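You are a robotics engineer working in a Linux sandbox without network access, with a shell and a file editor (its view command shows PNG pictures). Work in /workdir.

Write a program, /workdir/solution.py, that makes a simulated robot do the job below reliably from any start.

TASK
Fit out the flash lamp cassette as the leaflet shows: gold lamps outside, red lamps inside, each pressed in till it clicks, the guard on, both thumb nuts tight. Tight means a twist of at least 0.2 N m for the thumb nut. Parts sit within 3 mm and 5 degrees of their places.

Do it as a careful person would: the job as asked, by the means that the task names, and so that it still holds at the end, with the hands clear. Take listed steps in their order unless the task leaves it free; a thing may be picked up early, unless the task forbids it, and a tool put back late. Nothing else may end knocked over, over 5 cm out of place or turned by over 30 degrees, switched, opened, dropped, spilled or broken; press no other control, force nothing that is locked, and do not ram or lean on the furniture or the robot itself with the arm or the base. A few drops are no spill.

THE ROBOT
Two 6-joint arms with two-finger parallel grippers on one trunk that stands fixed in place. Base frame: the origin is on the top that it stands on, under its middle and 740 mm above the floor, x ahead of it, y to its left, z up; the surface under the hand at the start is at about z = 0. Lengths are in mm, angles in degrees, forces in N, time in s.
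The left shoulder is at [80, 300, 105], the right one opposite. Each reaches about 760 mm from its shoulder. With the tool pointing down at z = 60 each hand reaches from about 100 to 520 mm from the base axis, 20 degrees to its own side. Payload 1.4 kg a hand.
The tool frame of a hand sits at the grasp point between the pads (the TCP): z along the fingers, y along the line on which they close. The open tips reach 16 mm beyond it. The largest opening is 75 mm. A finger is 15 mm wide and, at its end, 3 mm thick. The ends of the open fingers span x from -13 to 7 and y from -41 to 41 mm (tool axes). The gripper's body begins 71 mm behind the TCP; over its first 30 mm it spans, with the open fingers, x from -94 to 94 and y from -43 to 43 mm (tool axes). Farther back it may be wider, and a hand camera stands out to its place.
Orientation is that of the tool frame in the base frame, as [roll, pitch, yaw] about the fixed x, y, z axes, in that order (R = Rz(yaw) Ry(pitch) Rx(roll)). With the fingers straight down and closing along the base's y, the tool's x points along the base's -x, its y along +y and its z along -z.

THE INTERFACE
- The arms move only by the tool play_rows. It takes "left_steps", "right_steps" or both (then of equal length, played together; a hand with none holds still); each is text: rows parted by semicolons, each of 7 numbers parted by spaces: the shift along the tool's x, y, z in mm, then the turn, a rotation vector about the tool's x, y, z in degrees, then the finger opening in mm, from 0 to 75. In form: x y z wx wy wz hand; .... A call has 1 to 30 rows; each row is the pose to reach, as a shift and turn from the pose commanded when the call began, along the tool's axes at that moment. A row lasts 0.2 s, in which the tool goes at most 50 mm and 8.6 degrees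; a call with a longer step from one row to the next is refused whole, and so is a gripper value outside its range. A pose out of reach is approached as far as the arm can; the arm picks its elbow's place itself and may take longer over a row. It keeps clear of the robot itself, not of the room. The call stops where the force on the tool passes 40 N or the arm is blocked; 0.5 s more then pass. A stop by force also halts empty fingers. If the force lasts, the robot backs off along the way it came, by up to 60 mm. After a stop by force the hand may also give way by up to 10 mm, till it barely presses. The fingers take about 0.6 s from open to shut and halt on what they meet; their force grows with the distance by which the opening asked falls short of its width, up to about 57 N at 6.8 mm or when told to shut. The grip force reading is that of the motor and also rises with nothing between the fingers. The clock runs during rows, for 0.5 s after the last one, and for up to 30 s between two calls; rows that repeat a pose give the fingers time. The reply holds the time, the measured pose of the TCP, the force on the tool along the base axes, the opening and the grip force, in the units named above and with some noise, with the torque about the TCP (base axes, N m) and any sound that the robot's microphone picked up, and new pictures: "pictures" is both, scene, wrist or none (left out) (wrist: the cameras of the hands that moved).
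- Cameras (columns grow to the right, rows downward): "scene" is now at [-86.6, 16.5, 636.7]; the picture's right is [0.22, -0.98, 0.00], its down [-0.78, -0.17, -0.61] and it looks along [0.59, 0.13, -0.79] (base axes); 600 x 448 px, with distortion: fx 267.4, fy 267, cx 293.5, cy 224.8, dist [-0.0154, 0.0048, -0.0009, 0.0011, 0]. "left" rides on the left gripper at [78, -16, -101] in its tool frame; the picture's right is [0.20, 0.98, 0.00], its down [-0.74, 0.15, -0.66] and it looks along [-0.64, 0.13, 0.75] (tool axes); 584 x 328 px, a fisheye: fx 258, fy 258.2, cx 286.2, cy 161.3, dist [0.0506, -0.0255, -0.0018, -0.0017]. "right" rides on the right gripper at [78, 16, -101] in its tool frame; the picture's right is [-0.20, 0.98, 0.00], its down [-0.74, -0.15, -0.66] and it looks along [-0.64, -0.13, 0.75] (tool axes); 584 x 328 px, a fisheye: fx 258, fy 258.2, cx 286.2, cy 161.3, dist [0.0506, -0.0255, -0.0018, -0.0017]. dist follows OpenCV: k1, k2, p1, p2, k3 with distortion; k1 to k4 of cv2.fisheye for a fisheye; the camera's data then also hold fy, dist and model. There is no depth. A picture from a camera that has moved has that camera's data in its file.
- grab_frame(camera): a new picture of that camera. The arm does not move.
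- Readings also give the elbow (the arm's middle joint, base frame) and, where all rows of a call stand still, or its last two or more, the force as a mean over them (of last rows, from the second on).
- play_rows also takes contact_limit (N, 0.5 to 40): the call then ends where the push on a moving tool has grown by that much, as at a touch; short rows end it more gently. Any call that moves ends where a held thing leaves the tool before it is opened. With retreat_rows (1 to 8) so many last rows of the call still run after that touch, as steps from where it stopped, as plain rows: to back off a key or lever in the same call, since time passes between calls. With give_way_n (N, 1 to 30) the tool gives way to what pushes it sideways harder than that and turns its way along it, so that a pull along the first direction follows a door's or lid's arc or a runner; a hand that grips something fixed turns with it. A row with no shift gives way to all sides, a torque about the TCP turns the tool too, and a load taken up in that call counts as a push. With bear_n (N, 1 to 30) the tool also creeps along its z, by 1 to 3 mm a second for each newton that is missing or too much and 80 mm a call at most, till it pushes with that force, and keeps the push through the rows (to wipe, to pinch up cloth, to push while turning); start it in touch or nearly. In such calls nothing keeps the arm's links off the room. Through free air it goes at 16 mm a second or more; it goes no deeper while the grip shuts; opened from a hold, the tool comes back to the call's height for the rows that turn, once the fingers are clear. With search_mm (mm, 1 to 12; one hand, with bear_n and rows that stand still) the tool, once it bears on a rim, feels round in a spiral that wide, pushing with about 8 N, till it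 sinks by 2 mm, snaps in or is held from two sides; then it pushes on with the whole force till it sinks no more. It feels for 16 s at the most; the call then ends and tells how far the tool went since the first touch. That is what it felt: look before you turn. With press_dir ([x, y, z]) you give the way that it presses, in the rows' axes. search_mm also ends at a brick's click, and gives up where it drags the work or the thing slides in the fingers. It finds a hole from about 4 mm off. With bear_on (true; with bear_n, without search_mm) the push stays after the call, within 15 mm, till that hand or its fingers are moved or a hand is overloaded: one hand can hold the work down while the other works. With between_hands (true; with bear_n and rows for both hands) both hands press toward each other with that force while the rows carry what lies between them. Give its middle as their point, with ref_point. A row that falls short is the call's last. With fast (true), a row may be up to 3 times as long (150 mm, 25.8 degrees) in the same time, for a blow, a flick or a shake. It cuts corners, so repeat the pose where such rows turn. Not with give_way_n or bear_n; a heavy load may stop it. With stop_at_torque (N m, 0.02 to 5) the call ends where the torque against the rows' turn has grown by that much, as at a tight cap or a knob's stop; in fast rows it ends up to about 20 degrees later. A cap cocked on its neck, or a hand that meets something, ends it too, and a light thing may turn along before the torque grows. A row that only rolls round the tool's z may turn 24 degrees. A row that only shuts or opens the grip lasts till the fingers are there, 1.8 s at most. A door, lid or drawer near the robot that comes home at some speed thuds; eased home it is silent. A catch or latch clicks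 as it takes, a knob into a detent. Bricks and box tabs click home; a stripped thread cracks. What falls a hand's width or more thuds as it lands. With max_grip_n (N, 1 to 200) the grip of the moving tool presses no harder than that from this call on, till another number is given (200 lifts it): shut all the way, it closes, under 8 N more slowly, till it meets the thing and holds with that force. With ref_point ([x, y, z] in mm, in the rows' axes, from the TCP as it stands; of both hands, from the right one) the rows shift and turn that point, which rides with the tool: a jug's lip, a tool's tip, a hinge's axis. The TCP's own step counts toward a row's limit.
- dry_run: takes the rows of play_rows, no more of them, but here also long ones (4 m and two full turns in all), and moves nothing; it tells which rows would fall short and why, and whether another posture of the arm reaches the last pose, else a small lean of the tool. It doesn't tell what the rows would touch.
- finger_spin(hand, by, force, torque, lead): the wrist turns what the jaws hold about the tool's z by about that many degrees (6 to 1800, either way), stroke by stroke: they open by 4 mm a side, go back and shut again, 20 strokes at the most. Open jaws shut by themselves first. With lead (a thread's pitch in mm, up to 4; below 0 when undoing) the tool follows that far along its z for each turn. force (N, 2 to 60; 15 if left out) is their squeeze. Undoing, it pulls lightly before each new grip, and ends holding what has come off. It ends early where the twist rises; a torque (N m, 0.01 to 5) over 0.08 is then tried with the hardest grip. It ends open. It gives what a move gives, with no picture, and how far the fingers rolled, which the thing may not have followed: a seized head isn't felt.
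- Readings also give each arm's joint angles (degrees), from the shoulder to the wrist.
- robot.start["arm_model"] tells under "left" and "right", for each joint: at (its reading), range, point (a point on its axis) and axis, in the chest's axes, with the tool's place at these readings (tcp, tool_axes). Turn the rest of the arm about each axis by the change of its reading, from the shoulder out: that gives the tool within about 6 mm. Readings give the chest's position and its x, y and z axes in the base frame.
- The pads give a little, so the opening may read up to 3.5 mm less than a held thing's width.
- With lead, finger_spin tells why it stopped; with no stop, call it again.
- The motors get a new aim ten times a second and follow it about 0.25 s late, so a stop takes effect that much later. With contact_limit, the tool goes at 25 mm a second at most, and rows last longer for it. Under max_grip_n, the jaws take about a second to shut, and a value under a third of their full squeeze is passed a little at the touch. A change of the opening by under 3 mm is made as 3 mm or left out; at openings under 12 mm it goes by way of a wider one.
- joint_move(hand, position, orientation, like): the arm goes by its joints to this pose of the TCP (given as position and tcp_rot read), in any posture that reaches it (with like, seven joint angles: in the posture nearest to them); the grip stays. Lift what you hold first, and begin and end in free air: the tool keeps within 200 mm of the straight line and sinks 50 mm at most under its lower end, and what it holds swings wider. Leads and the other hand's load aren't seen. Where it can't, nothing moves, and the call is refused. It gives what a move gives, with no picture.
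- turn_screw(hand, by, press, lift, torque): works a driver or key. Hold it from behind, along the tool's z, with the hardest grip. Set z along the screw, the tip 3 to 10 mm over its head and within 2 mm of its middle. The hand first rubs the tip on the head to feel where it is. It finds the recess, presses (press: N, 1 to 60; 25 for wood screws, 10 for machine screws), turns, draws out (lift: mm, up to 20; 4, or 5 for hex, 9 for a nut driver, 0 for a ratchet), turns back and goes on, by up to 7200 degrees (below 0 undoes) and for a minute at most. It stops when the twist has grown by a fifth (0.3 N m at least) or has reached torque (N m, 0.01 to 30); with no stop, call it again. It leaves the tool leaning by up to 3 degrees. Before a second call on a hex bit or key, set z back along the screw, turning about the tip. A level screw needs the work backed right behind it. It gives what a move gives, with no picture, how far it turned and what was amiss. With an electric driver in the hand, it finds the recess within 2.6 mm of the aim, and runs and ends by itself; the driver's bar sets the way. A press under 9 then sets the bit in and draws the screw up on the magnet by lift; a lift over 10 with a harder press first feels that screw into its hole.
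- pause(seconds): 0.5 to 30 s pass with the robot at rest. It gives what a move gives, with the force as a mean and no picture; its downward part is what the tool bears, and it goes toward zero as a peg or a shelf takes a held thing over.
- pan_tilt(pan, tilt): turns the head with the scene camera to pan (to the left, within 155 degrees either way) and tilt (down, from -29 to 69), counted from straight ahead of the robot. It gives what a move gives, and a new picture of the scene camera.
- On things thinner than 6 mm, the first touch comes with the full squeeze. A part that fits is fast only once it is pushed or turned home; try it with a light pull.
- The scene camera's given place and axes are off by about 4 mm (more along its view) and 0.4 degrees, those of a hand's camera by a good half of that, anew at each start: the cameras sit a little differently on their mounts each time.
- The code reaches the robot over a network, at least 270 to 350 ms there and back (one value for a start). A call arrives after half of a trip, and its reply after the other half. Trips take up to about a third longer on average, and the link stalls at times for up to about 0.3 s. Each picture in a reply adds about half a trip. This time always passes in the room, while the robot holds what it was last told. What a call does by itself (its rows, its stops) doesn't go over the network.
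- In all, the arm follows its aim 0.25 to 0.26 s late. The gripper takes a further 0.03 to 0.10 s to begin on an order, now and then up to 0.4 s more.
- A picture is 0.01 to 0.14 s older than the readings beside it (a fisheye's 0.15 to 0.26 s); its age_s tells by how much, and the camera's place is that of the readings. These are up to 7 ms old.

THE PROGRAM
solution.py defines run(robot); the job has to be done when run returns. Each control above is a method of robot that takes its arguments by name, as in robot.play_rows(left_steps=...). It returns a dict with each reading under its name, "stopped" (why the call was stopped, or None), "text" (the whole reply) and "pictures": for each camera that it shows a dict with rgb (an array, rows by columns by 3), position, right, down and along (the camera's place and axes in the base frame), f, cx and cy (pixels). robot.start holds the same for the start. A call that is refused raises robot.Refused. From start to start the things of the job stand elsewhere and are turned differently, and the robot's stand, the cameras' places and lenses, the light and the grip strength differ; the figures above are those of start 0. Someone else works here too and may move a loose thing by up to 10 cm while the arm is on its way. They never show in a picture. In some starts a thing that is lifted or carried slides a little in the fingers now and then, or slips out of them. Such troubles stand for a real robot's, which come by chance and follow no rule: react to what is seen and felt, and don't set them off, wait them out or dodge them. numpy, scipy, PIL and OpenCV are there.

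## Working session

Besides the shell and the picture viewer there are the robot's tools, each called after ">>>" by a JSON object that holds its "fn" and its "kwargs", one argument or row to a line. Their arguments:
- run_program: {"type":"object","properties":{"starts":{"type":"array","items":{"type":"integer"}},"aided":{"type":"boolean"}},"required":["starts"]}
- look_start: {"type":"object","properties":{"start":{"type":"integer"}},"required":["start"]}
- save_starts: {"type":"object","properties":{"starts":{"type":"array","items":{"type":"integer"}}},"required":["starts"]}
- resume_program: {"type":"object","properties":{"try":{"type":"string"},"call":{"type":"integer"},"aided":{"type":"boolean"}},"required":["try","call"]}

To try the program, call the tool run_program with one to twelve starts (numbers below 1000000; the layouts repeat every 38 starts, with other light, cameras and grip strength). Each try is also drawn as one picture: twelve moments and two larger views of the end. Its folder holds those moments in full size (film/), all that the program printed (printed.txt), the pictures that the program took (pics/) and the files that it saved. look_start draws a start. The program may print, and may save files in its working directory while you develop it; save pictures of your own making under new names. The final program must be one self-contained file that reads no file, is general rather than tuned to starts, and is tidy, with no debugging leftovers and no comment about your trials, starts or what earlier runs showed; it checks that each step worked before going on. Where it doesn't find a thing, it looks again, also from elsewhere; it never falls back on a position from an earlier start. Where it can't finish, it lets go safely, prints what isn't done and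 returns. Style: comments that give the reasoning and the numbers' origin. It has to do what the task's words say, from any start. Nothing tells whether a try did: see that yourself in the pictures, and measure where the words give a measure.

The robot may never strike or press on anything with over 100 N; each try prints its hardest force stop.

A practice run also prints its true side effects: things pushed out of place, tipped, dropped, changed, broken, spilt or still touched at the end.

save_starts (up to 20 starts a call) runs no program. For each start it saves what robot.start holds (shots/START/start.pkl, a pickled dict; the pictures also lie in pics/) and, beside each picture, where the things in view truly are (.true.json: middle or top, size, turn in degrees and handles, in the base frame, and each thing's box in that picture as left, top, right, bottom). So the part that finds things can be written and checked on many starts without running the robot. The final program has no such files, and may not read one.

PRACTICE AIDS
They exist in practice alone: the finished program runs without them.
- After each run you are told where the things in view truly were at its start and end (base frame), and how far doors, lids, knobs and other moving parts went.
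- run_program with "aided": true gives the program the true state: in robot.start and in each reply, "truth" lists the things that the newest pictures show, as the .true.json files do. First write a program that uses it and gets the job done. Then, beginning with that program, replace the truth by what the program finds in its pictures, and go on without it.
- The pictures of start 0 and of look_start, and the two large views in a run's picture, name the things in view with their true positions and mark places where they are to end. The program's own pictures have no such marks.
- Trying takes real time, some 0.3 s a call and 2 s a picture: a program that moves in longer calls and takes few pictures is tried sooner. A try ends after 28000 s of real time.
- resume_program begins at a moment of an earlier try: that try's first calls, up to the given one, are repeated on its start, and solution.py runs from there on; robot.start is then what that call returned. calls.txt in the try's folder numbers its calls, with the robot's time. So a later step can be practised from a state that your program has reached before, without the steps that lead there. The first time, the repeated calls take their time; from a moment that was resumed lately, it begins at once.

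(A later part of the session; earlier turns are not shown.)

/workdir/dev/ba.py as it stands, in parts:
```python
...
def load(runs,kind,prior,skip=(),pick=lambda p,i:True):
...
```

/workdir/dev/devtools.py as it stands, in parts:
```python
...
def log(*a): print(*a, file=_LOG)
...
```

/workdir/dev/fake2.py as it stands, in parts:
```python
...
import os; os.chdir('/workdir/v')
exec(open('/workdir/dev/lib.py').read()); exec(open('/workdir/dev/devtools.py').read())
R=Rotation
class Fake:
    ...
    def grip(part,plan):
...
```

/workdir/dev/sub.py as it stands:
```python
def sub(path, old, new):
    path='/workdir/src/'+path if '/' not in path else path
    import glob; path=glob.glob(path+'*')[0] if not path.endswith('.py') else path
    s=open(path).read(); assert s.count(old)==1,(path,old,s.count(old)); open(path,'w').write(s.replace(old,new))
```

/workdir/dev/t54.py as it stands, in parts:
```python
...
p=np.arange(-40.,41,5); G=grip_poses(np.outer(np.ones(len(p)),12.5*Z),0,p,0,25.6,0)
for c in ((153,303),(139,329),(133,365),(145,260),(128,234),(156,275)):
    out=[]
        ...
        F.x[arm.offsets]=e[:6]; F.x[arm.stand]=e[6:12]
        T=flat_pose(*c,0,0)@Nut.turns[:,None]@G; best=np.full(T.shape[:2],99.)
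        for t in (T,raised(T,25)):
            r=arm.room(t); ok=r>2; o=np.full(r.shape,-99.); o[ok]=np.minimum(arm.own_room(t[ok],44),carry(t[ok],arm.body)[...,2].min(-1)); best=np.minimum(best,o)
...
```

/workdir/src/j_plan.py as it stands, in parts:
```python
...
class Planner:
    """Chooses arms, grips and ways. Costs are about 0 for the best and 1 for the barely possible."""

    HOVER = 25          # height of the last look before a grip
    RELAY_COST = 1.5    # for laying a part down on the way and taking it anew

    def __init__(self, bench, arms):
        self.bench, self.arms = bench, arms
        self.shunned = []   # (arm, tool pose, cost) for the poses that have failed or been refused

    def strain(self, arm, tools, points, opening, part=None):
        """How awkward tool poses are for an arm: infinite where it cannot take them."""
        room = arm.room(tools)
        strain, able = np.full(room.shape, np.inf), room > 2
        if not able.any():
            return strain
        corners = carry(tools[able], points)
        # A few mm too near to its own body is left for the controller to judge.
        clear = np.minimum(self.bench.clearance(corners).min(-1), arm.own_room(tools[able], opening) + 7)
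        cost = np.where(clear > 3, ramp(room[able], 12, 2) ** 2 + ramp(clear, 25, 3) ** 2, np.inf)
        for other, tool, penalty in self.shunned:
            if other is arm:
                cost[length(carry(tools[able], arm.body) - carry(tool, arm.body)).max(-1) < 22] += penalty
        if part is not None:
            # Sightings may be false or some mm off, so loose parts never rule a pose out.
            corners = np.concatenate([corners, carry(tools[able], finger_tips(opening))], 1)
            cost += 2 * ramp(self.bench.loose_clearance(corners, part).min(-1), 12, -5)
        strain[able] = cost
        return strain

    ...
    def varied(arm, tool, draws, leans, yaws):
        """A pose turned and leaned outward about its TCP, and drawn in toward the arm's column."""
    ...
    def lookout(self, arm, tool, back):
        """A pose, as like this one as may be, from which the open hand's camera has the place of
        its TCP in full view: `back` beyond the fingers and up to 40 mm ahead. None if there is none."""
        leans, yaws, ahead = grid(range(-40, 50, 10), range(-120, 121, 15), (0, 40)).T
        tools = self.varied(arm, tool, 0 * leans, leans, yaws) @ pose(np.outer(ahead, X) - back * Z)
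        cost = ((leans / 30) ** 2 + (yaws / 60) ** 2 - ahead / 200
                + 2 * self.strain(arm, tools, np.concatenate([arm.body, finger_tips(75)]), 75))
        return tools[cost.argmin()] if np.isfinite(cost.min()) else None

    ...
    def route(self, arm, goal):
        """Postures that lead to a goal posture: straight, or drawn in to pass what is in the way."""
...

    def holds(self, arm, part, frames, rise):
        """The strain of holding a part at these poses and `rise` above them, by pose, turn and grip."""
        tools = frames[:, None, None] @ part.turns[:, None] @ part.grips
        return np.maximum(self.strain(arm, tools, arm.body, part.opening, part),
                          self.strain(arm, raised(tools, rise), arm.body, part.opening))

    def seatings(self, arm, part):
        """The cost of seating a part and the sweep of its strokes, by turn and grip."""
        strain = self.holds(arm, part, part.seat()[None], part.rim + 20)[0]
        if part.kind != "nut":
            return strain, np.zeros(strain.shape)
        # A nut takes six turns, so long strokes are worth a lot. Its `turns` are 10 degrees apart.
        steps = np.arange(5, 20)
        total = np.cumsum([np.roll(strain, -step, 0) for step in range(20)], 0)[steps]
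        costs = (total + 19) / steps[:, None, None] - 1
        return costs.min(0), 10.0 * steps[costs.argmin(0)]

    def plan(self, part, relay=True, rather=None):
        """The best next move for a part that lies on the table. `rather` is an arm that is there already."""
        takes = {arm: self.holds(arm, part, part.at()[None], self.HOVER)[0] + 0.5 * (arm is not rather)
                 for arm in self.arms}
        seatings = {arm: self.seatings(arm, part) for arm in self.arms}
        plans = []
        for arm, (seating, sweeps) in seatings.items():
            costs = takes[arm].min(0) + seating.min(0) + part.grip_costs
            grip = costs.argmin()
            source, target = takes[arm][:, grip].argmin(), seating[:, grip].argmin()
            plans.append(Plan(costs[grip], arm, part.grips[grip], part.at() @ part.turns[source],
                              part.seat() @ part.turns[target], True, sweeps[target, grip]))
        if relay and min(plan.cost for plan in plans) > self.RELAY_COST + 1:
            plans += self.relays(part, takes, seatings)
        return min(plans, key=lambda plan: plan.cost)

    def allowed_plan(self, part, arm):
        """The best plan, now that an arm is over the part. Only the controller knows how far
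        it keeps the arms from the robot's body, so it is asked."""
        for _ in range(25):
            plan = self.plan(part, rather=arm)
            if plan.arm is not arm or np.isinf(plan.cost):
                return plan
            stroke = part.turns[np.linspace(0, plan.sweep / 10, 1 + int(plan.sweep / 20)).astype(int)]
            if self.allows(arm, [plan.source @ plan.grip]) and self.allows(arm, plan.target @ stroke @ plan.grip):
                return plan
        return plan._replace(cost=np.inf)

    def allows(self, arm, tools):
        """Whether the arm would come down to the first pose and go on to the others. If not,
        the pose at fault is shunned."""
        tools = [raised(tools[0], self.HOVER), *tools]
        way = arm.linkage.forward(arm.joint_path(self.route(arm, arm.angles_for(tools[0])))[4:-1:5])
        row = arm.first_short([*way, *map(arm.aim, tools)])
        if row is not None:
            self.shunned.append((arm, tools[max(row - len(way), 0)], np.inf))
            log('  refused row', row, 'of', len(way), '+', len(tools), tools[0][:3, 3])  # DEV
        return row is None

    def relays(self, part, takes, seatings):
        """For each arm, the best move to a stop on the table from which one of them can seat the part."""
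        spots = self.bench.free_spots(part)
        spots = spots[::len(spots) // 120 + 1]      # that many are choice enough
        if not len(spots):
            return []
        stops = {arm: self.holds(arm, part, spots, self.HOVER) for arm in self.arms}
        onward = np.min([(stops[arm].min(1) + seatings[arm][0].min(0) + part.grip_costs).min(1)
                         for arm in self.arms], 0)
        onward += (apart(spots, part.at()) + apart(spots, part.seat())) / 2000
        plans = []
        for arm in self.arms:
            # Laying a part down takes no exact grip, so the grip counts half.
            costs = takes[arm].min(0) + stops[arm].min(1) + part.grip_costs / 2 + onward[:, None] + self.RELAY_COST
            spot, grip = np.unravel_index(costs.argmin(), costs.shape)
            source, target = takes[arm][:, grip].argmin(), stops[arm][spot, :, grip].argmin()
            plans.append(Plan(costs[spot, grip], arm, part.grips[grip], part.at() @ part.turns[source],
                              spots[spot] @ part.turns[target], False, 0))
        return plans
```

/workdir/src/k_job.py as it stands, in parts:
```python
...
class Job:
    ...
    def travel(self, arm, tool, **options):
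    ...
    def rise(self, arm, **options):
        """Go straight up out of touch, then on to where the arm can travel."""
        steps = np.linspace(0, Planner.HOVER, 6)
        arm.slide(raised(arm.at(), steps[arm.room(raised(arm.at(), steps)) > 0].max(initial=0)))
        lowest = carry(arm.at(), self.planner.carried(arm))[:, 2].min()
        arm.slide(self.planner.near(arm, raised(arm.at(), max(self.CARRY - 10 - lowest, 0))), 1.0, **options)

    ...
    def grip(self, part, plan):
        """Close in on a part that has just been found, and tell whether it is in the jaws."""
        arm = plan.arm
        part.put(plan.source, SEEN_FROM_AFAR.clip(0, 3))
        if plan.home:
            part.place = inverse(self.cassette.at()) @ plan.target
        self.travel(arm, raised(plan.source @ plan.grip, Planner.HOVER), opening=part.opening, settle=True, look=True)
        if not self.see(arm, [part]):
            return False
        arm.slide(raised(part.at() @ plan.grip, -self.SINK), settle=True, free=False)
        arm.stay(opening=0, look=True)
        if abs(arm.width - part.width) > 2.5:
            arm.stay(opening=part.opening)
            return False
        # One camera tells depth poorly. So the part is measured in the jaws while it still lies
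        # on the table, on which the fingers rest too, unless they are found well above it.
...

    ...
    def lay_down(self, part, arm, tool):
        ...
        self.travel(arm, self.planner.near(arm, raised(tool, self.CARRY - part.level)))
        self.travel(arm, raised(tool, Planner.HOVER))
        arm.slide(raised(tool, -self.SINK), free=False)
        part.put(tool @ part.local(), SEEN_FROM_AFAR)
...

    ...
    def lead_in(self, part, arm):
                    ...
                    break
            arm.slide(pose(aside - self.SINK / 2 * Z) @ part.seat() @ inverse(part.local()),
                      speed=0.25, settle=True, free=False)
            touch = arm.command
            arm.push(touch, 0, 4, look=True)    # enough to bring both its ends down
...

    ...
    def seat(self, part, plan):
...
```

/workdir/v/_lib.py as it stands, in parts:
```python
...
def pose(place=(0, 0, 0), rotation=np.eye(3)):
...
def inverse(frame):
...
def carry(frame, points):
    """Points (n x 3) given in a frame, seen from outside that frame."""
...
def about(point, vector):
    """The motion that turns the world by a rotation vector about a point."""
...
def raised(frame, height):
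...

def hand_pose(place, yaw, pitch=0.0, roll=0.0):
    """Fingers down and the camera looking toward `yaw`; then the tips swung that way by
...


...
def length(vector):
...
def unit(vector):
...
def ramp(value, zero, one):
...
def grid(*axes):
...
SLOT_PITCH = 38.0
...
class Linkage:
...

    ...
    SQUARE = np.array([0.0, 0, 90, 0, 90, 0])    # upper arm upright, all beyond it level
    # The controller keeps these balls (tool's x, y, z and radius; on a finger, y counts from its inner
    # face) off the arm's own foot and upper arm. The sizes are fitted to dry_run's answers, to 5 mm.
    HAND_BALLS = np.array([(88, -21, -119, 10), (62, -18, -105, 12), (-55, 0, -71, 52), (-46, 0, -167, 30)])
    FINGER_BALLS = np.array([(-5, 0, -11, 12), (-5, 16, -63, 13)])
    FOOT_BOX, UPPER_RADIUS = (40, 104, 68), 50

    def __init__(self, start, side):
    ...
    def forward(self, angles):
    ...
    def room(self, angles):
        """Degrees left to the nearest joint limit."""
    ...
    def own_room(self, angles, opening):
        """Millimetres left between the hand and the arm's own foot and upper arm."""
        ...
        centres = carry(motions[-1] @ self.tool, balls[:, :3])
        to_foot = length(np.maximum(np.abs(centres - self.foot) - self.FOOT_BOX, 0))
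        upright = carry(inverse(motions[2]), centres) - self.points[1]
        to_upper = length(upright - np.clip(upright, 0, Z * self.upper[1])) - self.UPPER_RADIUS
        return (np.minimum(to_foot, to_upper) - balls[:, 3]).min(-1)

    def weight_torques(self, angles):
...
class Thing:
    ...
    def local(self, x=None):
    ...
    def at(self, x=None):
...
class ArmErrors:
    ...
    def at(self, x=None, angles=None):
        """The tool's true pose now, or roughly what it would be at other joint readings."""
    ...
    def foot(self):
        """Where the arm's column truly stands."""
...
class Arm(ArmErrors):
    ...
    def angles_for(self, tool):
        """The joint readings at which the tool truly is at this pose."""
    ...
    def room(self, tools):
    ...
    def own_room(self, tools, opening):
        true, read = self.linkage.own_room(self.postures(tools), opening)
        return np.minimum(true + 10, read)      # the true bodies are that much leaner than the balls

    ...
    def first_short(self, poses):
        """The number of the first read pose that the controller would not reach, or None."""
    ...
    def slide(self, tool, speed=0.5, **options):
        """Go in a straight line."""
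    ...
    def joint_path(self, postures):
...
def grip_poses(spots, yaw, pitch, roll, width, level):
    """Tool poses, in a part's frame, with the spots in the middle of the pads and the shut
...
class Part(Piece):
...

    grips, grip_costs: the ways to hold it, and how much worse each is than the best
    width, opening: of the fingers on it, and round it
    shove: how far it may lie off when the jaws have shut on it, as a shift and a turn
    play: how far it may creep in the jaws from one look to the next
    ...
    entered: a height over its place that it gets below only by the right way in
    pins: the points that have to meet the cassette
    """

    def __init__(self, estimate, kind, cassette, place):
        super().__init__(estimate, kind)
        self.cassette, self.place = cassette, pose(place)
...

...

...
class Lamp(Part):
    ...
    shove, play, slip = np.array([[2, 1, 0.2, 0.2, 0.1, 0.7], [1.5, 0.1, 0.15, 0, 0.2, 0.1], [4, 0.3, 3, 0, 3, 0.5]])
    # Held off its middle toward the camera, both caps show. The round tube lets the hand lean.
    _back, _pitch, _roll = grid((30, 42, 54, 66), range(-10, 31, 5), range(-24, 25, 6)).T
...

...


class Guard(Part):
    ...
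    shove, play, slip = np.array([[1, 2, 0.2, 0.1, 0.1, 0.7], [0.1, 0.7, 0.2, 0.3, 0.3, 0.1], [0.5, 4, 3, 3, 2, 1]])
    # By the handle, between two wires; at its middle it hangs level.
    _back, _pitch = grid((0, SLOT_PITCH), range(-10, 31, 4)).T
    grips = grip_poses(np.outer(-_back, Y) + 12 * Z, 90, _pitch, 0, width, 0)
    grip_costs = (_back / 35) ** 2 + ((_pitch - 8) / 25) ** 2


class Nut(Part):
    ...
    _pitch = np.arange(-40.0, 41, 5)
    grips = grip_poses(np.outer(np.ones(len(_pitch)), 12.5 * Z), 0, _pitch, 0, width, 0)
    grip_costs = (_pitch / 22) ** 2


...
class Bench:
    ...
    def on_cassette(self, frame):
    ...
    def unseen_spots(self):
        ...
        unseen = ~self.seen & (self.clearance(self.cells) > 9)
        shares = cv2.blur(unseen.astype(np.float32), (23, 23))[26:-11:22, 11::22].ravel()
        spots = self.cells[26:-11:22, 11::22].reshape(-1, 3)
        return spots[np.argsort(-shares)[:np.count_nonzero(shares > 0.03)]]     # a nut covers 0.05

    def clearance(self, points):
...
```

```bash
cd /workdir && cat > /tmp/e3.py <<'E'
import sys; sys.path.insert(0,'/workdir/dev')
from sub import sub
sub('d_', '''    # The controller keeps these balls (tool's x, y, z and radius; on a finger, y counts from its inner
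    # face) off the arm's own foot and upper arm. The sizes are fitted to dry_run's answers, to 5 mm.
    HAND_BALLS = np.array([(88, -21, -119, 10), (62, -18, -105, 12), (-55, 0, -71, 52), (-46, 0, -167, 30)])
    FINGER_BALLS = np.array([(-5, 0, -11, 12), (-5, 16, -63, 13)])
    FOOT_BOX, UPPER_RADIUS = (40, 104, 68), 50
''', '''    # The controller keeps the hand off the arm's own foot and upper arm. To 5 mm, dry_run answers
    # as if it kept these balls off two slim boxes (half sizes). A ball is the tool's x, y, z and
    # a radius; on a finger, y counts from the inner face.
    HAND_BALLS = np.array([(88, -20, -138, 46), (71, -19, -119, 51), (-67, -4, -69, 85), (-43, 15, -163, 46)])
    FINGER_BALLS = np.array([(-3, 3, -22, 45), (-8, 14, -69, 48)])
    FOOT_BOX, UPPER_BOX = (8, 80, 57), (18, 5, 137)
''')
sub('d_', '''        to_foot = length(np.maximum(np.abs(centres - self.foot) - self.FOOT_BOX, 0))
        upright = carry(inverse(motions[2]), centres) - self.points[1]
        to_upper = length(upright - np.clip(upright, 0, Z * self.upper[1])) - self.UPPER_RADIUS
        return (np.minimum(to_foot, to_upper) - balls[:, 3]).min(-1)
''', '''        beyond = [np.abs(centres - self.foot) - self.FOOT_BOX,
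                  np.abs(carry(inverse(motions[2]), centres) - self.points[1:3].mean(0)) - self.UPPER_BOX]
        return (length(np.maximum(beyond, 0)).min(0) - balls[:, 3]).min(-1)
''')
sub('g_', "# the true bodies are that much leaner than the balls", "# the controller keeps at least that much to spare")
sub('a_', '''def hand_pose(''', '''def backed(tool, distance):
    """A tool pose drawn back along the fingers."""
    return tool @ pose(np.multiply.outer(distance, -Z))


def hand_pose(''')
# lookout
sub('j_', '''        its TCP in full view: `back` beyond the fingers and up to 40 mm ahead. None if there is none."""
        leans, yaws, ahead = grid(range(-40, 50, 10), range(-120, 121, 15), (0, 40)).T
        tools = self.varied(arm, tool, 0 * leans, leans, yaws) @ pose(np.outer(ahead, X) - back * Z)
        cost = ((leans / 30) ** 2 + (yaws / 60) ** 2 - ahead / 200
''', '''        its TCP in full view: `back` beyond the fingers, and somewhat ahead or aside. None if there is none."""
        leans, yaws, ahead, aside = grid(range(-40, 50, 10), range(-120, 121, 15), (0, 40), range(-120, 121, 40)).T
        tools = backed(self.varied(arm, tool, 0 * leans, leans, yaws), back) @ pose(np.outer(ahead, X) + np.outer(aside, Y))
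        cost = ((leans / 30) ** 2 + (yaws / 60) ** 2 - ahead / 200 + (aside / 80) ** 2
''')
sub('j_', '''    def holds(self, arm, part, frames, rise):
        """The strain of holding a part at these poses and `rise` above them, by pose, turn and grip."""
        tools = frames[:, None, None] @ part.turns[:, None] @ part.grips
        return np.maximum(self.strain(arm, tools, arm.body, part.opening, part),
                          self.strain(arm, raised(tools, rise), arm.body, part.opening))
''', '''    def holds(self, arm, part, frames, rise=0):
        """The strain of holding a part at these poses, by pose, turn and grip, and of getting there:
        down by `rise`, or else along the fingers."""
        tools = frames[:, None, None] @ part.turns[:, None] @ part.grips
        before = raised(tools, rise) if rise else backed(tools, self.HOVER)
        return np.maximum(self.strain(arm, tools, arm.body, part.opening, part),
                          self.strain(arm, before, arm.body, part.opening))
''')
sub('j_', '''        strain = self.holds(arm, part, part.seat()[None], part.rim + 20)[0]
''', '''        strain = np.where(part.true_grips, self.holds(arm, part, part.seat()[None], part.rim + 20)[0], np.inf)
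''')
sub('j_', "self.holds(arm, part, part.at()[None], self.HOVER)[0]", "self.holds(arm, part, part.at()[None])[0]")
sub('j_', "self.holds(arm, part, spots, self.HOVER)", "self.holds(arm, part, spots)")
sub('j_', "HOVER = 25          # height of the last look before a grip", "HOVER = 25          # the last look before a grip is taken from this far back")
s=open('/workdir/src/j_plan.py').read()
a=s.index('    def allowed_plan('); b=s.index('    def relays(')
s=s[:a]+'''    def allowed_plan(self, part, arm):
        """The best plan, now that an arm is over the part. Only the controller knows just how far
        it keeps the arms from the robot's body, so it is asked: first with some mm to spare."""
        known = len(self.shunned)
        for spare in (5, 2, 0):
            del self.shunned[known:]
            for _ in range(20):
                plan = self.plan(part, rather=arm)
                if np.isinf(plan.cost):
                    break
                take = plan.source @ plan.grip
                stroke = part.turns[np.linspace(0, plan.sweep / 10, 1 + int(plan.sweep / 20)).astype(int)]
                if plan.arm is not arm or (self.allows(arm, backed(take, self.HOVER), take[None], spare)
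                                           and self.allows(arm, raised(plan.target @ plan.grip, self.HOVER),
                                                           plan.target @ stroke @ plan.grip, spare)):
                    return plan
        return plan._replace(cost=np.inf)

    def allows(self, arm, first, tools, spare):
        """Whether the arm would travel to the first pose and go on to the others, even if these were
        `spare` nearer to its column. If not, the pose at fault is shunned."""
        way = arm.linkage.forward(arm.joint_path(self.route(arm, arm.angles_for(first)))[4::5])
        nearer = pose(spare * unit((arm.foot() - first[:3, 3]) * (1, 1, 0)))
        row = arm.first_short([*way, *map(arm.aim, nearer @ tools)])
        if row is not None:
            self.shunned.append((arm, tools[max(row - len(way), 0)], np.inf))
            log('  refused row', row, 'of', len(way), '+', len(tools), 'spare', spare, tools[0][:3, 3], arm.own_room(tools[:1], arm.width))  # DEV
        return row is None

'''+s[b:]
open('/workdir/src/j_plan.py','w').write(s)
sub('j_', "carry(tool, arm.body)).max(-1) < 22] += penalty", "carry(tool, arm.body)).max(-1) < 14] += penalty")
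# parts
sub('h_', '''    grips, grip_costs: the ways to hold it, and how much worse each is than the best
''', '''    grips, grip_costs: the ways to hold it, and how much worse each is than the best
    true_grips: which of these keep it level, as seating needs
''')
sub('h_', '''    pins: the points that have to meet the cassette
    """
''', '''    pins: the points that have to meet the cassette
    way_in: the poses, from its place, through which it is let down till it touches
    """
    true_grips, way_in = True, [pose(-2 * Z)]
''')
sub('h_', '''    # Held off its middle toward the camera''', '''    # The walls leave it 1 mm of play lengthwise, less than the camera's error. So the near cap
    # goes in first and is drawn back against its wall; then the far one follows.
    way_in = [pose((x, 0, z)) @ about(-98 * X, -tilt * Y) for x, z, tilt in ((2, 2, 3.5), (-4.5, 0, 3.5), (-3, -2, 0))]
    # Held off its middle toward the camera''')
sub('h_', '''    # By the handle, between two wires; at its middle it hangs level.
    _back, _pitch = grid((0, SLOT_PITCH), range(-10, 31, 4)).T
    grips = grip_poses(np.outer(-_back, Y) + 12 * Z, 90, _pitch, 0, width, 0)
    grip_costs = (_back / 35) ** 2 + ((_pitch - 8) / 25) ** 2
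''', '''    # By the handle, between two wires; at its middle it hangs level. A hand that leans across
    # the handle tilts it, but reaches farther: that will do to fetch it nearer.
    _back, _pitch, _roll = grid((0, SLOT_PITCH), range(-10, 31, 4), range(-15, 16, 5)).T
    grips, true_grips = grip_poses(np.outer(-_back, Y) + 12 * Z, 90, _pitch, _roll, width, 0), _roll == 0
    grip_costs = (_back / 35) ** 2 + ((_pitch - 8) / 25) ** 2 + (_roll / 8) ** 2
''')
sub('h_', '''    grips = grip_poses(np.outer(np.ones(len(_pitch)), 12.5 * Z), 0, _pitch, 0, width, 0)
''', '''    # Fingers that point back lie nearly flat: they hold it as well 8 mm nearer to their tips,
    # and so reach it right beside a column.
    grips = grip_poses(np.outer(8 * ramp(_pitch, 0, -25), X) + 12.5 * Z, 0, _pitch, 0, width, 0)
''')
sub('i_', '''        shares = cv2.blur(unseen.astype(np.float32), (23, 23))[26:-11:22, 11::22].ravel()
        spots = self.cells[26:-11:22, 11::22].reshape(-1, 3)
        return spots[np.argsort(-shares)[:np.count_nonzero(shares > 0.03)]]     # a nut covers 0.05
''', '''        spots = np.s_[26:-22:22, 33:-22:22]
        shares = cv2.blur(unseen.astype(np.float32), (23, 23))
        return self.cells[spots].reshape(-1, 3)[np.argsort(-shares[spots].ravel())]
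''')
# job
sub('k_', '''        """Go straight up out of touch, then on to where the arm can travel."""
        steps = np.linspace(0, Planner.HOVER, 6)
        arm.slide(raised(arm.at(), steps[arm.room(raised(arm.at(), steps)) > 0].max(initial=0)))
''', '''        """Draw back out of touch, then go up to where the arm can travel. A part comes out of the
        cassette only straight up."""
        draw = raised if arm.load and self.bench.on_cassette(arm.load.at()) else backed
        steps = np.linspace(0, Planner.HOVER, 6)
        arm.slide(draw(arm.at(), steps[arm.room(draw(arm.at(), steps)) > 0].max(initial=0)))
''')
sub('k_', "self.travel(arm, raised(plan.source @ plan.grip, Planner.HOVER), opening", "self.travel(arm, backed(plan.source @ plan.grip, Planner.HOVER), opening")
sub('k_', "        self.travel(arm, raised(tool, Planner.HOVER))\n", "        self.travel(arm, backed(tool, Planner.HOVER))\n")
sub('k_', '''            arm.slide(pose(aside - self.SINK / 2 * Z) @ part.seat() @ inverse(part.local()),
                      speed=0.25, settle=True, free=False)
''', '''            for step in part.way_in:
                arm.slide(pose(aside) @ part.seat() @ step @ inverse(part.local()), speed=0.25, settle=True, free=False)
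''')
E
python3 /tmp/e3.py; grep -n "options" src/k_job.py | head; (python3 dev/fake2.py 7 10 16 18 20 & python3 dev/fake2.py 21 27 28 37 ; wait); sed -i 's/Nut.turns\[:,None\]@G/Nut.turns[:,None]@Nut.grips/; s/for t in (T,raised(T,25))/for t in (T,backed(T,25))/; s/(156,275))/(108,411))/' dev/t54.py; python3 dev/t54.py | cut -c1-150
```

```text
22:    def travel(self, arm, tool, **options):
23:        arm.swing(self.planner.route(arm, arm.angles_for(tool)), **options)
36:    def rise(self, arm, **options):
43:        arm.slide(self.planner.near(arm, raised(arm.at(), max(self.CARRY - 10 - lowest, 0))), 1.0, **options)
21 ok calls 236 time 711 pics 89 clear (-11, 323) room (4, 3.1) cpu 6
7 ok calls 250 time 740 pics 92 clear (2, 267) room (5, 615.1) cpu 9
10 ok calls 237 time 715 pics 89 clear (0, 322) room (4, 3.1) cpu 5
27 ok calls 261 time 773 pics 97 clear (-3, 147) room (3, 3.1) cpu 8
16 ok calls 237 time 714 pics 89 clear (8, 320) room (2, 3.1) cpu 5
28 ok calls 260 time 772 pics 97 clear (-16, 205) room (4, 3.1) cpu 8
18 ok calls 238 time 701 pics 90 clear (4, 348) room (5, 3.1) cpu 6
37 ok calls 222 time 671 pics 86 clear (8, 530) room (2, 3.1) cpu 3
20 ok calls 244 time 727 pics 93 clear (-4, 318) room (3, 3.1) cpu 6
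[ 0.01 -0.21  0.13  0.99  0.02  0.74 -0.24  0.1  -0.17  0.21 -0.52  0.  ] [0.68 0.41 0.41 2.07 1.34 1.51 3.98 0.77 0.44 0.16 0.27 0.  ]
(153, 303) 25(60,-30) 27(60,-30) 24(60,-25) 25(50,-30) 22(60,-30) 29(60,-30) 31(60,-30) 22(60,-30) 27(60,-30) 28(60,-30) 24(50,-30) 25(50,-30) 22(60,-
(139, 329) 13(60,-35) 15(60,-35) 13(70,-35) 14(60,-35) 11(60,-40) 17(60,-35) 19(60,-35) 12(60,-35) 14(60,-35) 16(60,-35) 14(60,-35) 17(60,-35) 9(60,-4
(133, 365) 12(60,-35) 12(60,-35) 11(60,-40) 11(50,-40) 11(60,-40) 16(60,-35) 17(60,-35) 11(50,-40) 13(60,-35) 13(60,-35) 11(50,-40) 13(60,-35) 9(50,-4
(145, 260) 24(30,-30) 29(30,-30) 25(40,-30) 28(30,-30) 24(40,-30) 28(30,-30) 30(30,-30) 25(30,-30) 26(30,-30) 27(30,-30) 24(30,-30) 27(30,-30) 22(40,-
(128, 234) 23(20,-30) 30(10,-30) 26(20,-30) 27(10,-30) 25(20,-30) 28(10,-30) 30(20,-30) 24(10,-30) 26(10,-30) 27(10,-30) 25(10,-30) 28(10,-30) 22(20,-
(108, 411) 20(70,-35) 22(70,-35) 20(0,-35) 17(70,-35) 20(80,-35) 22(80,-30) 22(80,-30) 14(60,-35) 22(70,-35) 20(70,-35) 14(60,-35) 18(60,-35) 17(10,-3
```

```bash
cd /workdir && cat dev/b.sh && bash dev/b.sh 022 && wc -l src/* solution.py
```

```text
# dev build: bash dev/b.sh [RUN to replay]
cd /workdir; (cat src/[a-y]_*.py dev/devtools.py; echo "REPLAY='$(ls -d /workdir/runs/${1:-001}* | head -1)/rec.pkl'") > solution.py
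   115 src/a_geometry.py
   147 src/b_shapes.py
   186 src/c_vision.py
    93 src/d_linkage.py
   152 src/e_filter.py
    69 src/f_arm.py
   146 src/g_motion.py
   143 src/h_parts.py
    82 src/i_bench.py
   169 src/j_plan.py
   431 src/k_job.py
  1824 solution.py
  3557 total
```

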